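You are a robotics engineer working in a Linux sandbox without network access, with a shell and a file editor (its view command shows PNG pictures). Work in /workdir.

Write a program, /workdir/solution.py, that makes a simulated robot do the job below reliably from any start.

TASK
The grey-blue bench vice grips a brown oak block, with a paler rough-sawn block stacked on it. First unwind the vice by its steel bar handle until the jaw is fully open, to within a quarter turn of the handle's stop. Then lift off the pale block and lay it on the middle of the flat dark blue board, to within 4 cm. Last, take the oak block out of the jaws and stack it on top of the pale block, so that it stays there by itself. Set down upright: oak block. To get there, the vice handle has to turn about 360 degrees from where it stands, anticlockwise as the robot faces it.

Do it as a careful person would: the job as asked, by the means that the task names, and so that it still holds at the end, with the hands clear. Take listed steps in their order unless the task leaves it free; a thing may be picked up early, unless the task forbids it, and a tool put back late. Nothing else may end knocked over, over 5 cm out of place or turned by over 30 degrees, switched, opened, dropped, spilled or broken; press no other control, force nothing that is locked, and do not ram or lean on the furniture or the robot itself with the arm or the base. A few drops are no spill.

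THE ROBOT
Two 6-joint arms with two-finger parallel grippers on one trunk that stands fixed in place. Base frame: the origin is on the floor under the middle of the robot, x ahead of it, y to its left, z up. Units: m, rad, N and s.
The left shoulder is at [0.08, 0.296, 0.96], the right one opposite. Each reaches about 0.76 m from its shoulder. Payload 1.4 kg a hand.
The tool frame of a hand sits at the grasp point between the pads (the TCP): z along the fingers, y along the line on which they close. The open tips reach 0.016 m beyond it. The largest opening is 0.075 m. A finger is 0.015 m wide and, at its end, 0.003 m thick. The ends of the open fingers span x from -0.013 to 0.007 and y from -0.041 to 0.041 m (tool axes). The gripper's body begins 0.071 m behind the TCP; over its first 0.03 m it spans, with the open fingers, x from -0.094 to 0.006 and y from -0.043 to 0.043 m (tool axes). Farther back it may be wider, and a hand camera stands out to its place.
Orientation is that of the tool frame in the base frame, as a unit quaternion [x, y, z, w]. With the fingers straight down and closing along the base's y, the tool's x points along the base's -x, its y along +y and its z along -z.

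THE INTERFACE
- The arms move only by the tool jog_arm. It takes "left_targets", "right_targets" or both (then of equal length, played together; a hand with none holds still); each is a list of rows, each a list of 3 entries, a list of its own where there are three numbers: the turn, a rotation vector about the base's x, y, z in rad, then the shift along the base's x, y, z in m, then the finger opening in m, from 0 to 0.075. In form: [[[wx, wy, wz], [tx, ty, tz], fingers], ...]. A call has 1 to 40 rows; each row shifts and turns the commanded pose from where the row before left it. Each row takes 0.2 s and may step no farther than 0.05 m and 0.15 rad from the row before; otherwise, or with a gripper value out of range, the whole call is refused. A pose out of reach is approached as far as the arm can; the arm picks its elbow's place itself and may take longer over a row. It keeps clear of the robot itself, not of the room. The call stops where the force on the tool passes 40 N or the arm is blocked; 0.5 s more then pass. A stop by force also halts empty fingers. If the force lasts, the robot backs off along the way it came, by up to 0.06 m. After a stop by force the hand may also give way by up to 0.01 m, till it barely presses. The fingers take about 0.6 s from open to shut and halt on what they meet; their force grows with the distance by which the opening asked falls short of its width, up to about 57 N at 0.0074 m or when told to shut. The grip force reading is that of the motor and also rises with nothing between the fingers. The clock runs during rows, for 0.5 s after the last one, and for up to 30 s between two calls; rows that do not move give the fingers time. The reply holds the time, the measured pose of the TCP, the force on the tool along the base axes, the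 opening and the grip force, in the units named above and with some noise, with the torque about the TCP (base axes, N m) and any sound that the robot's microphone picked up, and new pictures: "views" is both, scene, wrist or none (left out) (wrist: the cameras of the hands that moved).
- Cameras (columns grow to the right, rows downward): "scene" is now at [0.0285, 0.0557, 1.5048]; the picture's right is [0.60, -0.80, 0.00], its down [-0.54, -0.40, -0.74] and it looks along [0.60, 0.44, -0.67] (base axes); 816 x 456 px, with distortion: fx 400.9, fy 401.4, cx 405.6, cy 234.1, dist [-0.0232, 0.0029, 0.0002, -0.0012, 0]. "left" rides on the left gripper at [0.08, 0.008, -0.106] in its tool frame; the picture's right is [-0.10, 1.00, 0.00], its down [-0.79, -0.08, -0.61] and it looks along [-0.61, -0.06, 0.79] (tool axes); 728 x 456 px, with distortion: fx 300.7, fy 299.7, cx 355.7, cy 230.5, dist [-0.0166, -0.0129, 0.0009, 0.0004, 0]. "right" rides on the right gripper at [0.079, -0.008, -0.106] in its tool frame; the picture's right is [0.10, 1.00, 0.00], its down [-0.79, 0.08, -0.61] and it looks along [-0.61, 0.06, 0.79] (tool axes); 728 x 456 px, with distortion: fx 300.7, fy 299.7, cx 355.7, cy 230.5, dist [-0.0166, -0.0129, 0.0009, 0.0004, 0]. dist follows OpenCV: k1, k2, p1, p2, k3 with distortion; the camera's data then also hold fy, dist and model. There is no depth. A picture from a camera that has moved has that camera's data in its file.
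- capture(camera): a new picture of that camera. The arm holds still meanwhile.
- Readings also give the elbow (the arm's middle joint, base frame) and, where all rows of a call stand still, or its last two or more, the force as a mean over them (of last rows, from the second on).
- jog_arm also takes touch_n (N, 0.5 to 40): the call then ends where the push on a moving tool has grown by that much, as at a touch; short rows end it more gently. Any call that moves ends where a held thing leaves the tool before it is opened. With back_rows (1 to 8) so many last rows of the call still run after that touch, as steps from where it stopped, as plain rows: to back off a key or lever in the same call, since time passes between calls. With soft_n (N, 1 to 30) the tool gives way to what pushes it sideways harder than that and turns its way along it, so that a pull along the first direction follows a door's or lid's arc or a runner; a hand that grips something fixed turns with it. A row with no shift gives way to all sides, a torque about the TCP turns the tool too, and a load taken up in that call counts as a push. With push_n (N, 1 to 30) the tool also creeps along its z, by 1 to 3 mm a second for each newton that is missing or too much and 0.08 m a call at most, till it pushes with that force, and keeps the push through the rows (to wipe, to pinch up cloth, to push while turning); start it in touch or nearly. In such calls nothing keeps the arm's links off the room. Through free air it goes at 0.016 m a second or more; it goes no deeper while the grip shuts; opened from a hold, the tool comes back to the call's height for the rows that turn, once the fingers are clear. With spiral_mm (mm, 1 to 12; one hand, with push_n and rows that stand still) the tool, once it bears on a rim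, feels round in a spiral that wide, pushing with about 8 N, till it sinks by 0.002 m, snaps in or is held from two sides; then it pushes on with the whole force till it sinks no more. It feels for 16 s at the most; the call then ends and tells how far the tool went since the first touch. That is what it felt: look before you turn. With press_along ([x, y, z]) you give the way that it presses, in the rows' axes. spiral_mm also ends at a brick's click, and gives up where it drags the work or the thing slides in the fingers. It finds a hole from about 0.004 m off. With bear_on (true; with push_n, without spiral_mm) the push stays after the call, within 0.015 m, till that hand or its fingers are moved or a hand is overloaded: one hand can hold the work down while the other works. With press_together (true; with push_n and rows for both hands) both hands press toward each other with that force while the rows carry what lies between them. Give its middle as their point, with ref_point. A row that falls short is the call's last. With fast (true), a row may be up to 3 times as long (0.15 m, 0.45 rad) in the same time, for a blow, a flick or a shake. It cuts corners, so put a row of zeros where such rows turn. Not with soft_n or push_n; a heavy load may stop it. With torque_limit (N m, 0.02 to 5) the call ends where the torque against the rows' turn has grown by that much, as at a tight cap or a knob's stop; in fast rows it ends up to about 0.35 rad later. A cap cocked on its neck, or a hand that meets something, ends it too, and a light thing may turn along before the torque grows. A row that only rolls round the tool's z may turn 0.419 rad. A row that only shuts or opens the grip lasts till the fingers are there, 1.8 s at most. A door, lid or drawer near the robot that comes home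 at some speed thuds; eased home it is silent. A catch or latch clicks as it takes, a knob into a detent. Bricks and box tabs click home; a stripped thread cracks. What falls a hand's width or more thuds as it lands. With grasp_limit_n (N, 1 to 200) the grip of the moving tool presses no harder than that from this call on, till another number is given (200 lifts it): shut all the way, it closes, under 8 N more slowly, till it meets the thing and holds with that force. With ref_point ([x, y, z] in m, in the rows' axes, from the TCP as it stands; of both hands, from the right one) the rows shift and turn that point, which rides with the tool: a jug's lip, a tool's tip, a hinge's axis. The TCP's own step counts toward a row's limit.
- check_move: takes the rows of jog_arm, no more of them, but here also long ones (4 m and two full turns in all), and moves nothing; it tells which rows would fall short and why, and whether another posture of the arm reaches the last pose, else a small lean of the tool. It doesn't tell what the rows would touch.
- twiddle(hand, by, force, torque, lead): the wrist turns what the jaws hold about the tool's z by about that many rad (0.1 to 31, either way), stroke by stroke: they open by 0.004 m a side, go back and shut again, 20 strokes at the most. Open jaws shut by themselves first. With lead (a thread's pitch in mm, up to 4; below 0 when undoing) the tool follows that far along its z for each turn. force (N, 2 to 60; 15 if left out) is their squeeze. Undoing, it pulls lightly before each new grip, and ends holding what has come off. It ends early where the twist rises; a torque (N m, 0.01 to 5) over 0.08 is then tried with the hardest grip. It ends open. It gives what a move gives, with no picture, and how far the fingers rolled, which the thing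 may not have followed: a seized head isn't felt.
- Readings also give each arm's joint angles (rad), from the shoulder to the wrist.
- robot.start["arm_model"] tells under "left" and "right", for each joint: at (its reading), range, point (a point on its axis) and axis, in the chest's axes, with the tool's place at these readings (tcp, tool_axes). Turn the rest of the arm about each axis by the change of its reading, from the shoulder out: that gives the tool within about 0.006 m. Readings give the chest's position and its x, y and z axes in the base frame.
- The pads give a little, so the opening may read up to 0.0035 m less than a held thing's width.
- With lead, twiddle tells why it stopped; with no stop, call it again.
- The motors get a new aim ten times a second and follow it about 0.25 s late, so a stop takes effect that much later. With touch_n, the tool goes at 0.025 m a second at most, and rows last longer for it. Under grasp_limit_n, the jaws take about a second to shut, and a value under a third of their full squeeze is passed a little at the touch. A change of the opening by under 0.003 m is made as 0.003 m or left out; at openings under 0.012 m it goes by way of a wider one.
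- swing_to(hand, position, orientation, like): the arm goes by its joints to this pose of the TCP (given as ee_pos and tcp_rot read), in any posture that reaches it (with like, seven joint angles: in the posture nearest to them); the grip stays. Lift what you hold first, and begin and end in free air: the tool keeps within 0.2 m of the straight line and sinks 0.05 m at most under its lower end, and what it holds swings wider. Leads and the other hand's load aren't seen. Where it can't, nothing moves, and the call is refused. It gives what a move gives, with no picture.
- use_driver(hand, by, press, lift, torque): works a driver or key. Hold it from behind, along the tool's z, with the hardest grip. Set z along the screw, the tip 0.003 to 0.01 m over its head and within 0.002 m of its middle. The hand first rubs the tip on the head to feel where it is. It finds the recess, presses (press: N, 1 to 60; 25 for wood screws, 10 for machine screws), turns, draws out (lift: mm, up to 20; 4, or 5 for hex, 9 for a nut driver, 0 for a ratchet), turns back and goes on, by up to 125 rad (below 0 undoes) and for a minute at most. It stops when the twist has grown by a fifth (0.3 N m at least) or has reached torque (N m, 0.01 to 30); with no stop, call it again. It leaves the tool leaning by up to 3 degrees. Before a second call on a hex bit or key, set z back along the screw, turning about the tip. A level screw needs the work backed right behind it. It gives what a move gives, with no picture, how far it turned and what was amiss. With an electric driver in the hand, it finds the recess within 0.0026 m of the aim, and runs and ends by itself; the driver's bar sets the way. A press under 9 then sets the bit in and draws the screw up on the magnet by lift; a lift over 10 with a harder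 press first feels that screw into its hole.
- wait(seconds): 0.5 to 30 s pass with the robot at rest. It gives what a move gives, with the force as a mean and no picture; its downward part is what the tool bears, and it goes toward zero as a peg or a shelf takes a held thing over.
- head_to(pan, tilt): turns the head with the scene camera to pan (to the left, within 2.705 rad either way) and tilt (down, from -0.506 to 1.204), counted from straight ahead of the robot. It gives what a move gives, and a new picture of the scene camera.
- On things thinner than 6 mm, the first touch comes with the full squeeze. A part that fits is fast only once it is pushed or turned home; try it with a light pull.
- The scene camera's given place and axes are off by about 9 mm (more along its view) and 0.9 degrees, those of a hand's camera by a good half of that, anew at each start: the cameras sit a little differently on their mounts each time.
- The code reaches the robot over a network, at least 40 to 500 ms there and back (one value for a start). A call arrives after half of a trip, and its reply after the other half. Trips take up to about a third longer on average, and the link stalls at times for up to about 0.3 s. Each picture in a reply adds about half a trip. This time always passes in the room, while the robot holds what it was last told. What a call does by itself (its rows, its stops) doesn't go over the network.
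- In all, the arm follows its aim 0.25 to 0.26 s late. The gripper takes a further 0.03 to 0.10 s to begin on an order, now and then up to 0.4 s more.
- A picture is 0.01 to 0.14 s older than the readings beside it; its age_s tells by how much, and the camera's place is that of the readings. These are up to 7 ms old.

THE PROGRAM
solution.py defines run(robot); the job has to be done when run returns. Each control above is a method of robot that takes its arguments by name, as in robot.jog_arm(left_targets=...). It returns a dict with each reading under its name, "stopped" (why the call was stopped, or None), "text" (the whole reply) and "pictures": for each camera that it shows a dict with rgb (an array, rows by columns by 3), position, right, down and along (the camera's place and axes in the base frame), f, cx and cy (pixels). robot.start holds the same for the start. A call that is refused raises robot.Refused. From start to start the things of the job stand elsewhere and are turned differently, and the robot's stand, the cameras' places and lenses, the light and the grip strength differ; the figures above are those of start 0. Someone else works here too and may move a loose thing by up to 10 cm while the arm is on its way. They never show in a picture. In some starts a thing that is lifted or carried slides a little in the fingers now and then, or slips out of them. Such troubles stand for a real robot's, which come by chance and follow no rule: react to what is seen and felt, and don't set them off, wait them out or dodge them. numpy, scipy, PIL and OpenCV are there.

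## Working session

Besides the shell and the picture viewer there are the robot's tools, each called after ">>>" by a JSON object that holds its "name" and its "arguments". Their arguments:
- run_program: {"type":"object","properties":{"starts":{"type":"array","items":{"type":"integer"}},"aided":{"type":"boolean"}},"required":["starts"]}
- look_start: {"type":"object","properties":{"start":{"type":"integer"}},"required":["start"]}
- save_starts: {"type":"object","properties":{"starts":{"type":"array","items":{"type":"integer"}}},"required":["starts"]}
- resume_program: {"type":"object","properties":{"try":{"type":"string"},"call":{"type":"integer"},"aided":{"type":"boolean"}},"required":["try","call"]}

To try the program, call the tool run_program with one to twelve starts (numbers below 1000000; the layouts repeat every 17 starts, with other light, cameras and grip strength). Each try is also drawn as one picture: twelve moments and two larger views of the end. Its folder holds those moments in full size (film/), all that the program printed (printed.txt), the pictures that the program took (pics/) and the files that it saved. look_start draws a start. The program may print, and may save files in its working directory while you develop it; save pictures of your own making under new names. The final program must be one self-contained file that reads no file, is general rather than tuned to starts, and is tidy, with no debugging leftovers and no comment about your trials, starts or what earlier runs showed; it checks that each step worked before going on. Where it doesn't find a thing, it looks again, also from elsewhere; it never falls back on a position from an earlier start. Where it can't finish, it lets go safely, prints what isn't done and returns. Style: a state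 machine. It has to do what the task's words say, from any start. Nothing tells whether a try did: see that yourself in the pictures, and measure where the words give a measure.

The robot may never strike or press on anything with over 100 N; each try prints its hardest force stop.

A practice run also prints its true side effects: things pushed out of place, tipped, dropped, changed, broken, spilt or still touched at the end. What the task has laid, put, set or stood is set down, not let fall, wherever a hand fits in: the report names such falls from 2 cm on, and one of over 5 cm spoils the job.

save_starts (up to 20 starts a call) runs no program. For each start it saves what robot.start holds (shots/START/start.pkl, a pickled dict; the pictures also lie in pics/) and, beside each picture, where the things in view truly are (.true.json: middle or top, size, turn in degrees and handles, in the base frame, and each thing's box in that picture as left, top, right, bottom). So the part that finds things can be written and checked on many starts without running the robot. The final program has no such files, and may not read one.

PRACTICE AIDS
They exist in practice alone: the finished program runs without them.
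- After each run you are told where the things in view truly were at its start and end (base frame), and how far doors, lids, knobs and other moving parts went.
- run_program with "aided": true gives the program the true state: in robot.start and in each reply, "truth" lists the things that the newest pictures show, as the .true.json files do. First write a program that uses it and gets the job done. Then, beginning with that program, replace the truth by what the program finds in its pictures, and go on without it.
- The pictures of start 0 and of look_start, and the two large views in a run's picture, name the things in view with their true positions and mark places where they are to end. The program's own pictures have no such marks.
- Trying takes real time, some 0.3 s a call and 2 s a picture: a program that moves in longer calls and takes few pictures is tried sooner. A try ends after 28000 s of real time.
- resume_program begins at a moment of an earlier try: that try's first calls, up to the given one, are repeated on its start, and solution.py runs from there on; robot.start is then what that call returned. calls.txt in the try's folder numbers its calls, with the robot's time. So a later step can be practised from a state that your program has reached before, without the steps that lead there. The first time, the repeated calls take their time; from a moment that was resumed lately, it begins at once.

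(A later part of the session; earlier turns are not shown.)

```bash
cd /workdir; cat src/4_world.py; cat src/6_plan.py
```

```text
# ---------------------------------------------------------------- what is known of the bench

def level(T):
    """The nearest pose at which a thing lies flat, on whichever of its long sides."""
    quarters = np.rint(np.arctan2(T[2, 1], T[2, 2]) / (np.pi / 2))
    return flat(place_of(T), heading(T)) @ pose(rotation=about(0, quarters * np.pi / 2))


def attitudes(yaws, pitches, rolls):
    yaw, pitch, roll = rad(grid(yaws, pitches, rolls)).T
    return about(2, yaw) @ about(1, pitch) @ about(0, roll)


def apart(first, second):
    """How far (m) the ends of a block are from where they were, whichever way round it is taken."""
    ends = np.array([(0.08, 0, 0), (-0.08, 0, 0)])
    return min(np.linalg.norm(apply(first, ends) - apply(second, sign * ends), axis=1).max() for sign in (1, -1))


def tilt(T):
    return np.arccos(np.clip(T[2, 2], -1, 1))


def outline(name, across=2):
    return grid(np.linspace(-1, 1, 9), *[np.linspace(-1, 1, across)] * 2) * SHAPES[name].half


def gaps(points, solids):
    return np.min([solid.distance(points) for solid in solids], 0)


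def find_vice(view):
    """The vice's frame, from a picture of it with both blocks in their seats, or None."""
    solids = vice_body(0.0) + [SHAPES[name].moved(seat) for name, seat in SEATS.items()]
    spots = grid(np.arange(0.3, 1.05, 0.012), np.arange(-0.7, 0.7, 0.012), [BENCH_HEIGHT])
    blueness = view.layer(4)[1][COLOURS.index("blue"), view.index(spots + 0.05 * UP)]
    guesses = likely_places(view, solids, spots[blueness > 0.15], about(2, rad(np.arange(-90, 91, 15))), 14, 0.07)
    vice, best = best_fit(view, solids, guesses, (0.02, 0.02, 0.015, 0.01, 0.01, 0.1))
    return level(vice) if best.merit > 0.33 else None


class World:
    """The vice, how far it is unwound, where the loose things were last seen and from where any have fallen."""

    def __init__(self, vice):
        self.vice, self.turned, self.first_slant, self.unwound = vice, 0.0, 0.0, False
        self.places = {name: vice @ seat for name, seat in SEATS.items()}
        self.fallen = {}

    @property
    def slant(self):
        return self.first_slant + self.turned

    def solid(self, name):
        return SHAPES[name].moved(self.places[name])

    def body(self):
        return moved(vice_body(self.turned), self.vice)

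    def handle(self):
        return moved(vice_handle(self.turned, self.slant), self.vice)

    def solids(self, *without):
        return self.body() + self.handle() + [self.solid(name) for name in self.places if name not in without]

    def obstacles(self, *without):
        return self.solids(*without) + moved([BENCH, *OFF_LIMITS], self.vice) + list(TRUNK)

    def lose(self, name, point):
        del self.places[name]
        self.fallen[name] = point

    def hub(self):
        return self.vice @ pose((-BAR_OUT - jaw_travel(self.turned), 0, SCREW_HEIGHT))

    def in_place(self, name, margin=0.0):
        """Whether a block was set down, and rests upright near enough to the middle of its support."""
        support = SUPPORTS[name]
        x, y, z = np.abs(place_of(inverse(self.places[support]) @ self.places[name]))
        room = 0.034 - np.hypot(x, y) if name == "pale" else min(0.04 - x, 0.012 - y)
        rests = abs(z - SHAPES[support].half[2] - SHAPES[name].half[2]) < 0.012 and tilt(self.places[name]) < 0.1
        return rests and room > margin and name not in self.fallen

    def oak_in_the_way(self):
        """Whether the oak block lies on or against the pale one, or where that is to go."""
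        others = [self.solid("pale"), Solid(self.places["board"], np.array([0.05, 0.05, 0.05]))]
        return not self.in_jaws("oak") and gaps(apply(self.places["oak"], outline("oak", 5)), others).min() < 0.008

    def in_jaws(self, name):
        offset = place_of(inverse(self.vice @ SEATS["oak"]) @ self.places[name])
        return name == "oak" and (np.abs(offset) < (0.05, 0.015, 0.015)).all() and tilt(self.places[name]) < 0.1

    def supports(self, name):
        under = {"board": [], "pale": ["board", "oak"], "oak": ["board", "pale"]}[name]
        return [self.solid(other) for other in under if other in self.places] + self.body()

    def heights(self, name, spots):
        """How high the things are on which this one might rest, at each of these spots."""
        tops = np.full(len(spots), self.vice[2, 3])
        for solid in self.supports(name):
            top = solid.corners()[:, 2].max()
            over = solid.distance(np.c_[spots[:, :2], np.full(len(spots), top)]) < 0.001
            tops[over] = np.maximum(tops[over], top)
        return tops

    def refit_vice(self, view):
        """Fit the vice, its blocks and the bench's edge again, and measure the bar's slant."""
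        edge = box((BENCH_EDGE, 0.6), (-0.5, 0.5), (-0.04, 0.0), "wood").moved(self.vice)
        solids = self.body() + [self.solid(name) for name in SEATS] + [edge]
        result = fit(view, solids, place_of(self.vice), (0.012, 0.012, 0.012, 0.012, 0.012, 0.03), self.handle())
        self.vice = level(result.motion @ self.vice)
        self.places.update({name: self.vice @ seat for name, seat in SEATS.items()})
        self.see_bar(view, pose(), rad(np.arange(-90, 90, 10)))

    def see_bar(self, view, motion, errors):
        """Note by which of these angles the bar stands farther round than was thought."""
        body, handle = moved(self.body(), motion), moved(self.handle()[1:], motion)
        hub = motion @ self.hub()
        turns = hub @ pose(rotation=about(0, -errors)) @ inverse(hub)
        scores = [Template(view, moved(handle, turn), body, anywhere=True).score(pose(), 2) for turn in turns]
        if self.turned:
            self.turned += errors[np.argmax(scores)]
        else:
            self.first_slant += errors[np.argmax(scores)]

    def sight(self, view, name, guesses):
        spread = (0.01, 0.01, 0.002, 0.02, 0.02, 0.08)
        place, best = best_fit(view, [SHAPES[name]], guesses, spread, self.solids(name), tries=3)
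        if name in SEATS and apart(place, self.vice @ SEATS[name]) < 0.008 and tilt(place) < 0.1:
            return self.vice @ SEATS[name], best
        return level(place) if np.linalg.norm(spin_between(place, level(place))) < 0.08 else place, best

    def flat_guesses(self, view, name, spots):
        guesses = []
        for roll, half in ((0, SHAPES[name].half[2]), (90, SHAPES[name].half[1]))[:2 if name == "oak" else 1]:
            middles = np.c_[spots[:, :2], self.heights(name, spots) + half]
            guesses += likely_places(view, [SHAPES[name]], middles, attitudes(range(0, 180, 10), [0], [roll]), 12, 0.025)
        return [guess for guess in guesses if gaps(apply(guess, outline(name)), self.supports(name)).min() > -0.01]

    def tilted_guesses(self, view, name, spots):
        """The picture tells how a block is tilted; how far off it is follows from its having to touch something."""
        turns = attitudes(range(0, 180, 15), (-55, -25, 0, 25, 55), range(0, 180 if name == "oak" else 90, 45))
        middles, others, guesses = np.c_[spots[:, :2], self.heights(name, spots) + 0.05], self.solids(name), []
        for guess in likely_places(view, [SHAPES[name]], middles, turns, 16, 0.025):
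            spread = (0.015, 0.015, 0.02, 0.2, 0.2, 0.15)
            place, best = best_fit(view, [SHAPES[name]], [guess], spread, others, tries=3)
            shifts = np.arange(-0.06, 0.06, 0.002)
            places = shifted(place, np.outer(shifts, unit(place_of(place) - view.eye)))
            misfit = np.abs(gaps(apply(places, outline(name, 7)), others + [BENCH.moved(self.vice)]).min(1))
            nearest = np.argmin(misfit + 0.1 * np.abs(shifts))
            if best.merit > 0.38 and misfit[nearest] < 0.004:
                guesses.append(places[nearest])
        return guesses

    def search(self, view, name, thorough=True):
        """The thing's place: where it last was, or else flat or at last tilted anywhere on the strip of bench."""
        spots = apply(self.vice, grid(*[np.arange(low, high, 0.01) for low, high in STRIP], [0.0]))
        place, best = self.sight(view, name, [self.places[name]] if name in self.places else [])
        least = max(0.28, best.merit + 0.05)
        for guesses in (self.flat_guesses, self.tilted_guesses)[:2 if thorough and name != "board" else 1]:
            if best.found > 0.78 and best.merit > 0.3:
                break
            other, there = self.sight(view, name, guesses(view, name, spots))
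            if there.merit > least:
                place, best, least = other, there, there.merit + 0.08
        return place if best.plausible else None

    def right_way_up(self, name, place):
        """A block's sides look alike. Its top is the one that faces up, or away from where it has toppled from."""
        top = UP
        if name == "oak":
            way = self.places[name][:3, 2] if name in self.places else unit(place_of(place) - self.fallen[name])
            top = UP + 1.5 * way * (1, 1, 0)
        sides = place @ pose(rotation=about(0, rad(np.arange(0, 360, 90 if name == "pale" else 180))))
        return sides[np.argmax(sides[:, :3, 2] @ top)]

    def locate(self, view, name):
        """Look for a thing and note its place; tells whether it was found."""
        place = self.search(view, name)
        if place is not None:
            self.places[name] = self.right_way_up(name, place)
        return place is not None

# ---------------------------------------------------------------- planning grips and ways

AMPLE = 0.02
LIFT = 0.03
PULL_OUT = 0.028


def arm_balls(arm, tools, width):
    """Centres and radii of the spheres of the hand, and of those of the links, at these tool poses."""
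    hand, frames = hand_balls(width), forward(arm.side, arm.joints(tools)[0])[1]
    links = np.concatenate([apply(frame, balls[:, :3]) for frame, balls in zip(frames, LINK_BALLS)], -2)
    return (apply(tools, hand[:, :3]), hand[:, 3]), (links, np.concatenate(LINK_BALLS)[:, 3])


def ease(arm, tools, width, obstacles, leeway=0.0):
    """The lesser (m, up to AMPLE) of the arm's spare reach and its gap to the obstacles at each tool pose.

    The nearer to the fingertips, the better the hand's place is known, and the more a gap counts.
    """
    result = np.minimum(arm.joints(tools)[1] + leeway, AMPLE)
    within = np.flatnonzero(result > 0)
    counts = np.interp(hand_balls(width)[:, 2], (-0.1, -0.05, -0.005), (1.0, 2.0, 4.0))
    for some in np.array_split(within, 1 + len(within) // 2000):
        (hand, hand_radii), (links, link_radii) = arm_balls(arm, tools[some], width)
        room, middles = (gaps(links, obstacles) - link_radii).min(1), hand.mean(1)
        for solid in obstacles:
            near = solid.distance(middles) < 0.17
            room[near] = np.minimum(room[near], ((solid.distance(hand[near]) - hand_radii) * counts).min(1))
        result[some] = np.minimum(result[some], room)
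    return result


def free_way(arm, goal, obstacles):
    """Poses that take the empty hand to the goal by its joints, round the obstacles."""
    ends = np.array([arm.leaned(arm.aim), arm.leaned(goal)])

    def curves(bends, count):
        t = np.linspace(0, 1, count)[:, None]
        bow = 6.75 * t * (1 - t) * ((1 - t) * bends[:, None, :6] + t * bends[:, None, 6:])
        return np.clip(ends[0] + t * (ends[1] - ends[0]) + bow, JOINT_LOW, JOINT_HIGH)

    def judge(bends, count=28):
        tools = arm.at_joints(curves(bends, count))
        (hand, hand_radii), (links, link_radii) = arm_balls(arm, tools, arm.opening)
        centres = np.concatenate([hand, links], -2)
        room = gaps(centres, obstacles) - np.r_[hand_radii, link_radii]
        wanted = np.minimum(0.04, np.min([room[:, [k]] + 0.25 * np.linalg.norm(centres - centres[:, [k]], axis=-1)
                                          for k in (0, -1)], 0))
        lack = np.maximum(wanted - room, 0).max(-1)
        length = np.linalg.norm(np.diff(centres, axis=1), axis=-1).sum(1).mean(-1)
        return lack.max(1), 30 * lack.max(1) + 30 * lack.mean(1) + length + 0.05 * np.linalg.norm(bends, axis=1)

    random, crowd = np.random.default_rng(0), np.zeros((1, 12))
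    for size in (0.4, 0.3, 0.2, 0.15, 0.1, 0.1, 0.05, 0.05) if judge(crowd)[0][0] > 0.004 else ():
        children = crowd[random.integers(len(crowd), size=60)]
        crowd = np.concatenate([crowd, children + size * random.normal(size=(60, 12)) * random.random((60, 1))])
        crowd = crowd[np.argsort(judge(crowd)[1])[:6]]
    if judge(crowd[:1], 80)[0][0] > 0.03:
        raise Trouble(f"there is no free way for the {arm.side} arm")
    tools = arm.at_joints(curves(crowd[:1], 200)[0])
    return paced(tools, 0.035, 0.13)


def paced(poses, step, turn):
    """Poses along a finely sampled way, at most about a step or a turn apart and closer near its ends."""
    cost = np.maximum(np.linalg.norm(np.diff(place_of(poses), axis=0), axis=1) / step,
                      np.linalg.norm(spin_between(poses[:-1], poses[1:]), axis=1) / turn)
    run = np.r_[0.0, np.cumsum(cost)]
    t = np.linspace(0, 1, 3 + int(1.25 * run[-1]))[1:]
    return poses[np.minimum(np.searchsorted(run, run[-1] * (t - 0.25 * np.sin(2 * np.pi * t) / (2 * np.pi))), len(cost))]


@dataclass
class Grips:
    """Tool poses in a block's frame, the poses from which the hand comes to them, their widths and their costs."""
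    tools: np.ndarray
    standoffs: np.ndarray
    widths: np.ndarray
    costs: np.ndarray


def end_grips(name):
    """Grips from a block's -x end, nearer or farther from its middle, flat or steep.

    They span its width. Those that span the oak block's height serve to set it up when it lies on its side.
    """
    pitches = np.r_[0:50:5, 50:81:10]
    table = {"pale": grid((0.0, 0.025, 0.045, 0.056, 0.064, 0.072), (0.004, 0.011), pitches, [0]),
             "oak": np.r_[grid((0.0, 0.03, 0.053, 0.065), (0.004, 0.016, 0.025), pitches, [0]),
                          grid((0.05, 0.06), [0.004], range(30, 91, 10), (90, -90))]}
    depth, height, pitch, roll = (table[name] * (1, 1, rad(1), rad(1))).T
    tools = pose(rotation=about(0, roll)) @ pose(np.c_[-depth, 0 * depth, height], pointing(0.0, pitch))
    shape, hand = SHAPES[name], hand_balls(OPEN + 0.02)
    fits = (shape.distance(apply(tools, hand[:, :3])) - hand[:, 3]).min(1) > 0.008
    backs = tools[:, None] @ pose(grid([0.0], [0.0], -np.arange(0.05, 0.15, 0.005)))
    clear = shape.distance(apply(backs, [(0.007, 0, 0.016)])[..., 0, :]) > 0.028
    lever = WEIGHTS[name] * (0.03 * depth + 0.2 * np.maximum(depth - 0.055, 0))
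    costs = lever + 0.1 * height + 0.004 * abs(pitch - 0.8) + 0.05 * abs(roll)
    return Grips(tools[fits], backs[np.arange(len(tools)), clear.argmax(1)][fits],
                 2 * np.abs(tools[fits, :3, 1]) @ shape.half, costs[fits])


GRIPS = {name: end_grips(name) for name in WEIGHTS}


def access(arm, world, name, places, rise=LIFT):
    """The ease of taking or leaving a block at each of these places with each of its grips."""
    grips, obstacles = GRIPS[name], world.obstacles(name)
    tools, standoffs = places[:, None] @ grips.tools, places[:, None] @ grips.standoffs
    stages = ((tools, 0.0), (shifted(tools, rise * UP), 0.003), (standoffs, 0.016),
              (shifted(tools, place_of(standoffs - tools) / 2), 0.012))
    result = np.minimum(np.min([arm.joints(stage)[1] + leeway for stage, leeway in stages], 0), AMPLE)
    for stage, leeway in stages:
        left = result > 0
        result[left] = np.minimum(result[left], ease(arm, stage[left], OPEN, obstacles, leeway))
    return result


def worth(eases):
    """What an ease is worth: 0 when it is ample, ever less as it shrinks, and -1 when it is gone."""
    return np.where(eases > 0.001, 0.4 * AMPLE * (1 - (AMPLE + 0.002) / (np.abs(eases) + 0.002)), -1.0)


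def both_ways(places):
    return np.concatenate([places, places @ flat((0, 0, 0), np.pi)])


def either_way(worths):
    """For places listed both ways round, the better worth of each pair."""
    return np.tile(worths.reshape(2, -1).max(0), 2)


def perches(world, yaws, shifts):
    """Places for the oak block on the pale one, turned from it and shifted along it, and what they cost."""
    yaw, shift = grid(rad(yaws), shifts).T
    seats = flat(np.outer(shift, (1, 0, 0)) + (SHAPES["pale"].half[2] + SHAPES["oak"].half[2]) * UP, yaw)
    return world.places["pale"] @ seats, 0.25 * np.abs(shift) + 0.02 * np.abs(yaw)


def spots_aside(world, name):
    """Free places on the bench, and what they cost."""
    depths = (-0.04, -0.02, 0.0, 0.02, 0.05, 0.09, 0.13, 0.18)
    u, v, yaw = grid(depths, np.arange(-0.21, 0.33, 0.03), rad(np.arange(0, 180, 15))).T
    places = flat(np.c_[u, v, 0 * u + SHAPES[name].half[2]], yaw)
    places = world.vice @ places[apply(places, outline(name))[..., 0].min(1) > BENCH_EDGE - 0.012]
    corners = apply(places, outline(name))
    room = np.minimum(gaps(corners, world.solids(name, "board") + moved(OFF_LIMITS, world.vice)),
                      gaps(corners, [world.solid("board")]) + 0.015).min(1)
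    travel = np.linalg.norm(place_of(places - world.places[name]), axis=1)
    return places[room > 0.025], (0.1 * np.maximum(0.07 - room, 0) + 0.01 * travel)[room > 0.025]


def goals(world, name, purpose):
    """Places for a block on the board, on the pale block or aside, and what each falls short of the ideal.

    With a finger under it, the oak block can only be set down where it overhangs the pale one.
    """
    if purpose == "lay":
        yaw, shift = grid(rad(np.arange(0, 180, 6)), (0.0, 0.01, -0.01, 0.018, -0.018, 0.025, -0.025)).T
        middle = place_of(world.places["board"]) + (SHAPES["board"].half[2] + SHAPES[name].half[2]) * UP
        groups = [(flat(middle, yaw) @ pose(np.outer(shift, (1, 0, 0))), 0.3 * np.abs(shift))]
    elif purpose == "stack":
        groups = [perches(world, range(-12, 13, 6), np.linspace(-0.03, 0.03, 7))]
    else:
        groups = [spots_aside(world, name)]
        if name == "oak" and world.in_place("pale"):
            groups.append(perches(world, range(-90, 90, 10), (-0.055, -0.045, 0.0, 0.045, 0.055)))
    places, costs = map(np.concatenate, zip(*groups))
    return both_ways(places), np.tile(costs, 2)


@dataclass
class Move:
    """An arm takes a block from start to goal with one of its grips; held is the tool's pose in the block's frame."""
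    name: str
    arm: Arm
    start: np.ndarray
    grip: int
    goal: np.ndarray
    purpose: str
    aloft: bool = False
    retried: bool = False

    def __post_init__(self):
        self.held, self.standoff = GRIPS[self.name].tools[self.grip], GRIPS[self.name].standoffs[self.grip]
        self.width = GRIPS[self.name].widths[self.grip]
        self.approach = np.linalg.norm(place_of(self.standoff - self.held))


def starts(world, name):
    """Where a block may be once it is gripped, how high it must rise, and what each of its grips costs there.

    A hand that comes askew turns the block as it closes. From the jaws the block is first drawn part way out.
    """
    if world.in_jaws(name):
        place, rise = world.vice @ shifted(SEATS[name], (-jaw_travel(world.turned) / 2, 0, 0)), 0.055
        skews = rad([0.0, 3.5, -3.5])
        turns = flat((0, 0, 0), skews) @ pose((-PULL_OUT, 0, 0))
    else:
        place, rise = world.places[name], LIFT
        skews = rad([0.0, 12.0, -12.0] if tilt(place) < 0.01 else [0.0])
        turns = flat((-0.06, 0, 0), skews) @ pose((0.06, 0, 0))
    places = (both_ways(place[None])[:, None] @ turns).reshape(-1, 4, 4)
    along = place_of(inverse(world.places[name]) @ places[:, None] @ GRIPS[name].tools)[..., 0]
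    misses = np.abs(along) > SHAPES[name].half[0] + 0.008
    return places, rise, GRIPS[name].costs + 0.06 * np.tile(np.abs(skews), 2)[:, None] + misses


def best_moves(world, arms, name, places):
    """For each of these places the worth of the best move of a block there, and its arm, start and grip."""
    froms, rise, costs = starts(world, name)
    table = []
    for arm in arms:
        taking = worth(access(arm, world, name, froms, rise)) - costs
        leaving = worth(access(arm, world, name, places)) if taking.max() > -0.5 else np.full((len(places), 1), -1.0)
        table.append(taking[None] + leaving[:, None])
    table = np.stack(table, 1)
    choice = np.unravel_index(table.reshape(len(places), -1).argmax(1), table.shape[1:])
    return table.max((1, 2, 3)), [(arms[a], froms[s], g) for a, s, g in zip(*choice)]


def stacking_worth(world, arms, places):
    """How well the oak block could be stacked on the pale block, were that at each of these places."""
    seats = places @ pose((0, 0, SHAPES["pale"].half[2] + SHAPES["oak"].half[2]))
    later = World(world.vice)
    later.turned, later.places = world.turned, {name: world.places[name] for name in ("oak", "board")}
    shifts = (0.0, 0.015, -0.015, 0.03, -0.03)
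    worths = [best_moves(later, arms, "oak", seats @ pose((shift, 0, 0)))[0] - 0.25 * abs(shift) for shift in shifts]
    return np.maximum(either_way(np.max(worths, 0)), -0.15)


def onward_worth(world, arm, name, spots, places, costs):
    """For each spot the worth of the arm's best move of a block from there to one of the places."""
    leaving = (worth(access(arm, world, name, places)) - costs[:, None]).max(0)
    if leaving.max() < -0.5:
        return np.full(len(spots), -1.0)
    return either_way((worth(access(arm, world, name, spots)) - GRIPS[name].costs + leaving).max(1))


def priced_goals(world, arms, name, purpose):
    places, costs = goals(world, name, purpose)
    if purpose == "lay":
        costs = costs - stacking_worth(world, arms, places)
    return places, costs - costs.min()


def plan_move(world, arms, name, purpose):
    """The next move of a block toward its goal: straight there, or to a spot on the bench for a better grip."""
    places, costs = priced_goals(world, arms, name, purpose)
    worths, choices = best_moves(world, arms, name, places)
    options = list(zip(worths - costs, choices, places, [purpose] * len(places)))
    if purpose != "aside" and (worths - costs).max() < -0.01:
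        spots, crowding = goals(world, name, "aside")
        worths, choices = best_moves(world, arms, name, spots)
        onward = np.max([onward_worth(world, arm, name, spots, places, costs) for arm in arms], 0)
        on_bench = world.places[name][2, 3] < world.vice[2, 3] + SHAPES[name].half[2] + 0.03
        onward = onward if on_bench else np.maximum(onward, -0.2)
        options += zip(worths - crowding + onward - 0.005, choices, spots, ["aside"] * len(spots))
    best, best_worth = None, -0.5
    for merit, (arm, start, grip), goal, aim in sorted(options, key=lambda option: -option[0])[:25]:
        if merit > best_worth:
            move = Move(name, arm, start, grip, goal, aim)
            merit += carrying_way(world, move, shifted(start, LIFT * UP))[0] / 2
            if merit > best_worth + 0.001:
                best, best_worth = move, merit
    return best


def new_goal(world, arms, move):
    """Give a block that is in the hand the best goal that its grip allows, or else a spot aside."""
    for purpose in (move.purpose, "aside"):
        places, costs = priced_goals(world, arms, move.name, purpose)
        worths = worth(access(move.arm, world, move.name, places)[:, move.grip]) - costs
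        if worths.max() > -0.5:
            move.goal, move.purpose = places[worths.argmax()], purpose
            return
    raise Trouble(f"there is no place within reach for the {move.name} block")


def carrying_way(world, move, start):
    """The worth of the best way, low and clear of things, for a held block to just over its goal, and its corners."""
    hover, obstacles = shifted(move.goal, LIFT * UP), world.obstacles(move.name)
    back = -unit((start @ move.held)[:3, 2] * (1, 1, 0))
    best_worth, best = -2.0, None
    for rise, draw, share in product((0.0, 0.02, 0.04, 0.06), (0.0, 0.04, 0.08, 0.12), (0.0, 0.35, 0.7, 1.0)):
        out = shifted(start, rise * UP + draw * back)
        over = nudged(out, share * step_between(out, hover) * (1, 1, 0, 1, 1, 1))
        over[2, 3] = max(over[2, 3], hover[2, 3])
        blocks = polyline([start, out, over, hover], 0.015, 0.08)
        away = np.min([np.linalg.norm(place_of(blocks - end), axis=1) for end in (start, hover)], 0)
        room = gaps(apply(blocks, outline(move.name)), obstacles).min(1) + np.maximum(0.02 - 0.15 * away, 0)
        easy = np.minimum(ease(move.arm, blocks @ move.held, move.width, obstacles, 0.014), 0.75 * room).min()
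        merit = worth(easy) - 0.04 * rise - 0.01 * draw - 0.001 * share
        if merit > best_worth:
            best_worth, best = merit, [start, out, over, hover]
    return best_worth, best
```

```bash
cd /workdir; python dev/show.py 15_62 | cut -c1-220 | awk 'NR>60' | head -130; ls runs/015_start62 runs/015_start62/film
```

```text
 #33 pick/travel/_arm_run r n=24 t=122.4 p=[0.580 0.044 1.058] e=[-2 0 1] [-1 0 0] w=0.074 F=[3.1, 2.8, 2.8] m=88
 #34 capture pick/take_bearings
 fit v6 take_bearings moved=[-1 1 4] [-0.8 -0.4 0.7] found=0.76 col=0.34 n=329 merit=0.30
 fit v6 <lambda> pale [0.674 0.142 1.036] y45.7 t2.7 -true=[9 1 -15] moved=[-1 -1 -1] [0 -0.2 0] found=0.80 col=0.62 n=71 merit=0.39
 fit v6 <lambda> pale [0.675 0.140 1.036] y44.3 t2.7 -true=[10 -1 -15] moved=[0 -3 -1] [0 -0.2 -1.4] found=0.83 col=0.62 n=71 merit=0.42
 #35 pick/move/_arm_run r n=1 t=126.1 p=[0.581 0.044 1.053] e=[-1 0 -4] [0 0 0] w=0.074 F=[5.0, 2.8, 0.9] m=89
 #36 settle/hold/_arm_run r n=2 t=127.2 p=[0.581 0.044 1.055] e=[-1 0 -2] [0 0 0] w=0.074 F=[-1.4, 0.0, -2.7] m=89
 #37 grip/move/_arm_run r n=8 t=129.5 p=[0.638 0.099 1.048] e=[-1 0 5] [0 0 0] w=0.074 F=[-5.6, -4.0, -1.0] m=25
 #38 settle/hold/_arm_run r n=2 t=130.7 p=[0.639 0.099 1.041] e=[0 0 -2] [0 0 0] w=0.074 F=[-5.0, -3.4, -0.8] m=25
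 #39 grip/hold/_arm_run r n=1 t=132.3 p=[0.640 0.099 1.043] e=[1 0 -1] [0 0 0] w=0.044 F=[-2.9, -2.1, -0.2] m=25
 #40 lift/hold/_arm_run r n=4 t=133.8 p=[0.641 0.101 1.045] e=[2 1 2] [0 0 -1] w=0.044 F=[8.5, 5.1, 1.4] m=25
 #41 lift/move/_arm_run r n=6 t=135.7 p=[0.641 0.101 1.069] e=[2 2 -5] [0 0 0] w=0.044 F=[2.8, 1.5, -0.2] m=13
 -> CARRY cpu=2.6 turned=360 slant=360 lbias=[-2 2 10][0 0 0] rbias=[-2 2 10][-1.9 2 1.6]
== CARRY
 #42 carry/_arm_run r n=2 t=137.0 p=[0.641 0.101 1.069] e=[2 2 -5] [0 0 0] w=0.044 F=[1.1, 0.4, -1.5] m=13
 #43 carry/_arm_run r n=24 t=142.5 p=[0.528 0.219 0.951] e=[1 1 9] [1 -1 0] w=0.044 F=[0.9, 2.9, 1.0] m=48
 #44 settle/hold/_arm_run r n=2 t=143.6 p=[0.526 0.221 0.947] e=[-1 3 4] [0 0 1] w=0.044 F=[-0.8, 0.0, 1.2] m=48
 #45 settle/hold/_arm_run r n=2 t=144.8 p=[0.527 0.218 0.943] e=[1 0 0] [0 0 0] w=0.044 F=[-0.2, 0.0, 0.2] m=48
 #46 capture carry
 truth pale[0.559, 0.253, 0.95]y121t1 oak[0.666, 0.142, 0.995]y135t0 board[0.641, 0.419, 0.909]y-164t0 h0.8
 fit v7 see_held pale [0.572 0.252 0.932] y29.8 t0.5 -true=[14 -1 -17] moved=[-3 7 0] [-0.4 -0.1 0.8] found=0.78 col=0.90 n=38 merit=0.41
 -> PLACE cpu=0.9 turned=360 slant=360 lbias=[-2 2 10][0 0 0] rbias=[-2 2 10][-1.9 2 1.6]
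== PLACE
 #47 place/move/_arm_run r n=1 t=146.6 p=[0.531 0.211 0.936] e=[1 -1 -6] [-1 0 0] w=0.044 F=[3.3, 5.5, -1.9] m=51
 #48 settle/hold/_arm_run r n=2 t=147.7 p=[0.530 0.212 0.937] e=[0 0 -6] [0 0 0] w=0.044 F=[0.8, 1.1, -2.5] m=51
 #49 settle/hold/_arm_run r n=2 t=148.9 p=[0.530 0.213 0.939] e=[0 1 -3] [0 0 0] w=0.044 F=[3.4, 4.0, -3.1] m=51
 #50 settle/hold/_arm_run r n=2 t=150.0 p=[0.530 0.213 0.942] e=[0 1 -1] [0 0 1] w=0.044 F=[4.7, 6.5, -3.4] m=51
 #51 place/_arm_run r n=8 t=152.3 p=[0.530 0.212 0.921] e=[0 0 9] [1 0 1] w=0.044 F=[-0.3, 1.2, 1.1] m=55
 #52 set_down/hold/_arm_run r n=5 t=154.0 p=[0.529 0.211 0.915] e=[-1 -1 2] [0 0 1] w=0.044 F=[-3.5, -4.5, 0.9] m=55
 #53 set_down/move/_arm_run r n=3 t=155.3 p=[0.529 0.212 0.915] e=[0 -1 10] [0 0 1] w=0.044 F=[-1.5, -1.9, 2.5] m=56
 #54 capture place
 truth pale[0.562, 0.246, 0.923]y121t1 oak[0.666, 0.142, 0.995]y135t0 board[0.641, 0.419, 0.909]y-164t0 h0.8
 fit v8 see_held pale [0.578 0.246 0.902] y29.4 t0.1 -true=[17 0 -20] moved=[4 0 0] [0 -0.1 -0.4] found=0.72 col=0.87 n=40 merit=0.34
 fit v8 see_held pale [0.579 0.246 0.902] y29.4 t0.1 -true=[17 0 -20] moved=[3 -1 0] [0 -0.1 -0.4] found=0.71 col=0.87 n=40 merit=0.34
 #55 place/let_go/relax r n=1 t=157.3 p=[0.528 0.213 0.915] e=[-1 1 1] [0 0 0] w=0.044 F=[2.4, 3.4, 0.0] m=56
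 #56 let_go/hold/_arm_run r n=1 t=158.4 p=[0.528 0.213 0.915] e=[-2 1 0] [0 0 0] w=0.074 F=[2.9, 2.6, 0.4] m=56
 #57 place/let_go r n=8 t=160.8 p=[0.459 0.175 0.926] e=[-1 1 -3] [-1 0 0] w=0.074 F=[6.0, 7.1, -1.5] m=124
 -> ASSESS cpu=0.8 turned=360 slant=360 lbias=[-2 2 10][0 0 0] rbias=[-2 2 10][-1.9 2 1.6]
== ASSESS
 #58 park/travel/_arm_run r n=27 t=168.5 p=[0.354 -0.427 1.258] e=[2 -2 -2] [0 1 0] w=0.074 F=[-0.4, 2.0, -5.2] m=77
 #59 capture assess
 truth pale[0.562, 0.246, 0.922]y121t0 oak[0.666, 0.142, 0.995]y135t0 board[0.641, 0.419, 0.909]y-164t0 h0.8
 fit v9 search board [0.660 0.419 0.888] y15.3 t0.2 -true=[19 1 -20] moved=[0 0 0] [0 0.2 0] found=0.88 col=0.80 n=124 merit=0.59
 fit v9 search oak [0.681 0.140 0.975] y134.2 t0.3 -true=[15 -2 -19] moved=[1 2 1] [0.1 -0.2 0.2] found=0.97 col=0.86 n=94 merit=0.73
 fit v9 search pale [0.577 0.246 0.902] y30.2 t0.3 -true=[15 0 -19] moved=[-2 0 0] [0.3 -0.1 0.9] found=0.94 col=0.82 n=108 merit=0.67
 -> PICK cpu=11.4 turned=360 slant=360 lbias=[-2 2 10][0 0 0] rbias=[-2 2 10][-1.9 2 1.6]
 MOVE pale left lay d=-0.000 h=0.011 pitch=40 goal=[0.660 0.419 0.920] y0
== PICK
 #60 pick/travel/_arm_run l n=22 t=185.4 p=[0.516 0.211 0.971] e=[-1 -1 0] [0 0 0] w=0.075 F=[-5.3, 4.6, -1.9] m=119
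 #61 capture pick/take_bearings
 fit v10 take_bearings moved=[-13 -6 16] [0.3 -2.2 -0.1] found=0.56 col=0.43 n=624 merit=0.18
 fit v10 <lambda> pale [0.566 0.243 0.931] y29.7 t2.8 -true=[4 -3 9] moved=[1 0 -1] [0.4 -0.4 -0.4] found=0.81 col=0.64 n=120 merit=0.44
 fit v10 <lambda> pale [0.566 0.243 0.931] y29.7 t2.8 -true=[4 -3 9] moved=[1 0 -1] [0.4 -0.4 -0.4] found=0.81 col=0.64 n=120 merit=0.43
 #62 pick/move/_arm_run l n=2 t=189.9 p=[0.518 0.210 0.972] e=[1 -1 0] [-1 0 0] w=0.075 F=[5.6, -4.0, 1.8] m=117
 #63 grip/move/_arm_run l n=9 t=192.5 p=[0.577 0.247 0.914] e=[1 1 0] [0 0 0] w=0.075 F=[-5.3, 0.5, 1.6] m=112
 #64 grip/hold/_arm_run l n=1 t=194.1 p=[0.580 0.247 0.915] e=[3 1 2] [0 0 0] w=0.044 F=[-3.9, 1.2, 0.0] m=112
 #65 lift/hold/_arm_run l n=4 t=195.6 p=[0.581 0.246 0.916] e=[4 0 2] [0 0 0] w=0.044 F=[-4.7, 1.0, -2.0] m=112
 #66 lift/move/_arm_run l n=6 t=197.5 p=[0.578 0.245 0.938] e=[1 -1 -5] [0 1 0] w=0.044 F=[-0.9, 0.5, -4.3] m=98
 -> CARRY cpu=4.9 turned=360 slant=360 lbias=[-14 -4 26][0.8 -2.7 -0.5] rbias=[-2 2 10][-1.9 2 1.6]
== CARRY
 #67 carry/_arm_run l n=2 t=198.8 p=[0.578 0.245 0.939] e=[1 -1 -5] [0 1 0] w=0.044 F=[-0.1, 0.6, -4.7] m=98
 #68 carry/_arm_run l n=18 t=203.1 p=[0.664 0.417 0.965] e=[1 -1 2] [0 0 0] w=0.044 F=[-10.1, -3.2, -4.3] m=36
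 #69 capture carry
 truth pale[0.647, 0.41, 0.971]y90t2 oak[0.666, 0.142, 0.995]y135t0 board[0.641, 0.419, 0.909]y-164t0 h0.8
 fit v11 see_held pale [0.665 0.409 0.951] y-1.5 t1.0 -true=[18 0 -20] moved=[4 -9 -2] [-0.9 0.7 -1.4] found=0.90 col=0.55 n=80 merit=0.47
 fit v11 search board [0.660 0.42 0.888] y15.5 t0.2 -true=[19 1 -20] moved=[0 0 0] [0.1 0.1 0.2] found=0.79 col=0.65 n=101 merit=0.41
 -> PLACE cpu=1.1 turned=360 slant=360 lbias=[-14 -4 26][0.8 -2.7 -0.5] rbias=[-2 2 10][-1.9 2 1.6]
== PLACE
 #70 place/move/_arm_run l n=2 t=205.4 p=[0.662 0.426 0.962] e=[4 -1 -3] [0 0 0] w=0.044 F=[13.0, 3.2, 0.6] m=41
 #71 settle/hold/_arm_run l n=2 t=206.5 p=[0.659 0.426 0.963] e=[1 -1 -1] [0 0 0] w=0.044 F=[6.5, 1.3, -0.3] m=41
 #72 place/_arm_run l n=8 t=208.8 p=[0.658 0.426 0.938] e=[0 -1 3] [0 0 0] w=0.044 F=[7.0, 1.1, -0.1] m=54
 #73 set_down/hold/_arm_run l n=5 t=210.7 p=[0.656 0.426 0.936] e=[-2 -1 2] [0 0 0] w=0.044 F=[-6.4, -2.9, -2.8] m=54
 #74 set_down/move/_arm_run l n=3 t=212.0 p=[0.657 0.426 0.935] e=[-1 0 9] [0 0 0] w=0.044 F=[-1.1, -0.3, 3.4] m=57
 #75 capture place
 truth pale[0.641, 0.419, 0.942]y91t1 oak[0.666, 0.142, 0.995]y135t0 board[0.641, 0.419, 0.909]y-164t0 h0.8
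 fit v12 see_held pale [0.661 0.420 0.921] y-0.5 t0.5 -true=[21 1 -21] moved=[2 1 0] [-0.3 -0.4 -0.5] found=0.95 col=0.58 n=78 merit=0.53
 fit v12 see_held pale [0.661 0.420 0.920] y-0.5 t0.5 -true=[21 1 -21] moved=[1 0 0] [-0.3 -0.4 -0.5] found=0.95 col=0.58 n=78 merit=0.53
 #76 place/let_go/relax l n=1 t=214.0 p=[0.657 0.425 0.936] e=[-1 -1 1] [0 0 0] w=0.044 F=[-7.5, -1.7, -1.5] m=56
 #77 let_go/hold/_arm_run l n=1 t=215.1 p=[0.658 0.426 0.939] e=[1 -1 4] [0 0 0] w=0.074 F=[-5.1, -1.8, -1.0] m=56
 #78 place/let_go l n=9 t=217.6 p=[0.589 0.423 0.989] e=[2 -1 -3] [0 1 0] w=0.074 F=[5.3, 0.7, 1.1] m=87
 -> ASSESS cpu=0.8 turned=360 slant=360 lbias=[-14 -4 26][0.8 -2.7 -0.5] rbias=[-2 2 10][-1.9 2 1.6]
== ASSESS
 #79 park/travel/_arm_run l n=20 t=223.8 p=[0.218 0.583 1.245] e=[1 -2 0] [0 0 0] w=0.074 F=[0.7, 0.3, -3.6] m=77
 #80 capture assess
 truth pale[0.641, 0.418, 0.941]y91t0 oak[0.666, 0.142, 0.995]y135t0 board[0.641, 0.419, 0.909]y-164t0 h0.8
 fit v13 search board [0.660 0.419 0.888] y15.3 t0.2 -true=[20 1 -20] moved=[0 0 0] [0 0.2 0] found=0.86 col=0.67 n=122 merit=0.51
 fit v13 search oak [0.681 0.14 0.975] y134.3 t0.3 -true=[15 -2 -19] moved=[2 2 1] [0.2 -0.2 0.2] found=0.97 col=0.87 n=94 merit=0.74
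 fit v13 search pale [0.660 0.419 0.920] y-0.1 t0.4 -true=[19 2 -20] moved=[-1 -1 0] [0.5 0.1 0.4] found=0.96 col=0.71 n=103 merit=0.64
 -> PICK cpu=3.1 turned=360 slant=360 lbias=[-14 -4 26][0.8 -2.7 -0.5] rbias=[-2 2 10][-1.9 2 1.6]
 MOVE oak left stack d=0.053 h=0.004 pitch=35 goal=[0.660 0.419 0.978] y-0
== PICK
 #81 pick/travel/_arm_run l n=23 t=231.0 p=[0.573 0.239 1.025] e=[-1 -1 0] [0 0 0] w=0.074 F=[-3.6, -0.8, -1.5] m=69
 #82 capture pick/take_bearings
 fit v14 take_bearings moved=[6 -1 -1] [-0.4 -1.3 -1.2] found=0.64 col=0.64 n=588 merit=0.30
 fit v14 <lambda> oak [0.669 0.134 1.007] y132.3 t3.9 -true=[3 -7 12] moved=[-2 3 1] [0.5 0.1 0] found=0.88 col=1.00 n=85 merit=0.66
 fit v14 <lambda> oak [0.669 0.135 1.007] y132.8 t4.0 -true=[4 -7 13] moved=[-2 4 1] [0.6 0.1 0.5] found=0.89 col=1.00 n=85 merit=0.68
 #83 pick/move/_arm_run l n=1 t=235.2 p=[0.575 0.240 1.022] e=[-2 -3 -3] [0 0 0] w=0.074 F=[-6.8, -2.5, -3.0] m=62
 #84 settle/hold/_arm_run l n=2 t=236.3 p=[0.577 0.244 1.026] e=[0 0 1] [0 0 0] w=0.074 F=[-6.4, -1.9, -3.4] m=62
 #85 grip/move/_arm_run l n=8 t=238.7 p=[0.622 0.198 0.980] e=[-1 2 1] [0 0 0] w=0.074 F=[-10.3, 0.8, -3.1] m=53
 #86 grip/hold/_arm_run l n=1 t=240.5 p=[0.621 0.196 0.980] e=[-2 0 2] [0 1 0] w=0.044 F=[-0.3, 0.8, 2.7] m=53
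 #87 draw_out/move/_arm_run l n=5 t=242.2 p=[0.604 0.212 0.981] e=[6 -1 0] [0 -1 0] w=0.044 F=[11.2, -0.2, 2.5] m=69
 #88 settle/hold/_arm_run l n=2 t=243.3 p=[0.600 0.213 0.981] e=[2 0 0] [0 0 0] w=0.044 F=[6.3, -0.6, 0.6] m=69
 #89 pick/draw_out/relax l n=1 t=244.2 p=[0.6 0.211 0.980] e=[-1 -3 0] [0 0 0] w=0.044 F=[-8.1, 0.7, -3.7] m=68
 #90 draw_out/hold/_arm_run l n=1 t=245.3 p=[0.600 0.211 0.981] e=[0 -3 0] [0 0 0] w=0.075 F=[-0.2, -0.1, 0.1] m=68
 #91 grip/move/_arm_run l n=3 t=246.6 p=[0.618 0.193 0.981] e=[-1 0 2] [0 0 0] w=0.074 F=[-0.7, 1.4, 2.6] m=56
 #92 grip/hold/_arm_run l n=1 t=248.2 p=[0.62 0.193 0.979] e=[0 0 0] [0 1 0] w=0.044 F=[-5.6, 1.1, -0.5] m=56
 #93 lift/hold/_arm_run l n=4 t=249.7 p=[0.620 0.193 0.981] e=[1 -1 2] [0 0 0] w=0.044 F=[-4.3, 0.4, -3.3] m=56
 #94 lift/move/_arm_run l n=6 t=251.6 p=[0.619 0.193 1.008] e=[-1 -1 -1] [0 0 0] w=0.044 F=[-7.7, 0.4, -6.8] m=40
 -> CARRY cpu=3.0 turned=360 slant=360 lbias=[-10 -1 26][0.9 -3.8 -1.7] rbias=[-2 2 10][-1.9 2 1.6]
== CARRY
 #95 carry/_arm_run l n=6 t=253.7 p=[0.619 0.191 1.069] e=[0 -2 1] [0 0 0] w=0.044 F=[-10.0, 1.3, -10.0] m=5
 #96 carry/_arm_run l n=18 t=258.1 p=[0.606 0.399 1.018] e=[-1 -2 -1] [0 0 0] w=0.044 F=[9.5, 3.6, 0.1] m=70
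 INJECT ('oak', 'stack') at 18/20 block at [0.660 0.397 1.013]
 #97 carry/_arm_run l n=1 t=259.5 p=[0.605 0.400 1.016] e=[-2 -1 -2] [0 1 0] w=0.074 F=[-2.9, -0.9, -2.0] m=70
carry: injected drop
 -> RECOVER cpu=0.2 turned=360 slant=360 lbias=[-10 -1 26][0.9 -3.8 -1.7] rbias=[-2 2 10][-1.9 2 1.6]
== RECOVER
 #98 free_hand/let_go/relax l n=1 t=260.4 p=[0.604 0.398 1.014] e=[-1 -1 -2] [0 1 0] w=0.074 F=[-4.9, -1.3, -3.1] m=69
 #99 let_go/hold/_arm_run l n=1 t=261.4 p=[0.604 0.399 1.015] e=[-1 -1 -1] [0 1 0] w=0.074 F=[-2.8, -0.8, -1.1] m=69
 #100 recover/free_hand/let_go l n=8 t=263.7 p=[0.542 0.403 1.062] e=[1 -1 -2] [0 1 0] w=0.074 F=[4.7, 0.8, 0.5] m=84
 -> ASSESS cpu=0.0 turned=360 slant=360 lbias=[-10 -1 26][0.9 -3.8 -1.7] rbias=[-2 2 10][-1.9 2 1.6]
== ASSESS
 #101 park/travel/_arm_run l n=17 t=269.4 p=[0.214 0.580 1.244] e=[0 -3 -1] [0 0 0] w=0.074 F=[0.8, 0.0, 1.1] m=77
 #102 capture assess
 truth pale[0.644, 0.443, 0.941]y82t0 oak[0.667, 0.306, 0.931]y-166t106 board[0.641, 0.419, 0.909]y-164t0 h0.8
 fit v15 search board [0.660 0.419 0.888] y15.2 t0.2 -true=[20 1 -21] moved=[0 0 0] [0.1 0.1 -0.2] found=0.85 col=0.56 n=123 merit=0.45
 fit v15 search oak [0.692 0.306 0.902] y13.2 t90.3 -true=[26 0 -28] moved=[0 2 0] [0.3 0.1 3.2] found=0.55 col=0.97 n=106 merit=0.26  (+22 next ['0.22', '0.19'])
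 fit v15 tilted_guesses oak [0.664 0.297 0.928] y13.2 t104.9 -true=[-2 -9 -3] moved=[0 7 -2] [14.1 5 -2] found=0.88 col=0.96 n=109 merit=0.66
 fit v15 tilted_guesses oak [0.690 0.302 0.928] y17.0 t102.6 -true=[23 -4 -2] moved=[5 5 -1] [14 -4.1 -2.8] found=0.81 col=0.97 n=82 merit=0.54
 fit v15 tilted_guesses oak [0.631 0.281 0.957] y13.9 t104.7 -true=[-36 -24 27] moved=[10 4 28] [19.1 -16.7 -4.8] found=0.71 col=0.95 n=86 merit=0.42
runs/015_start62:
calls.txt
film
film.png
log.pkl
pics
printed.txt
solution.py

runs/015_start62/film:
00_0s.png
01_70s.png
02_156s.png
03_224s.png
04_336s.png
05_530s.png
06_594s.png
07_673s.png
08_738s.png
09_801s.png
10_921s.png
11_938s.pngTraceback (most recent call last):
  File "/workdir/dev/show.py", line 25, in <module>
    print(l)
    ~~~~~^^^
BrokenPipeError: [Errno 32] Broken pipe
```

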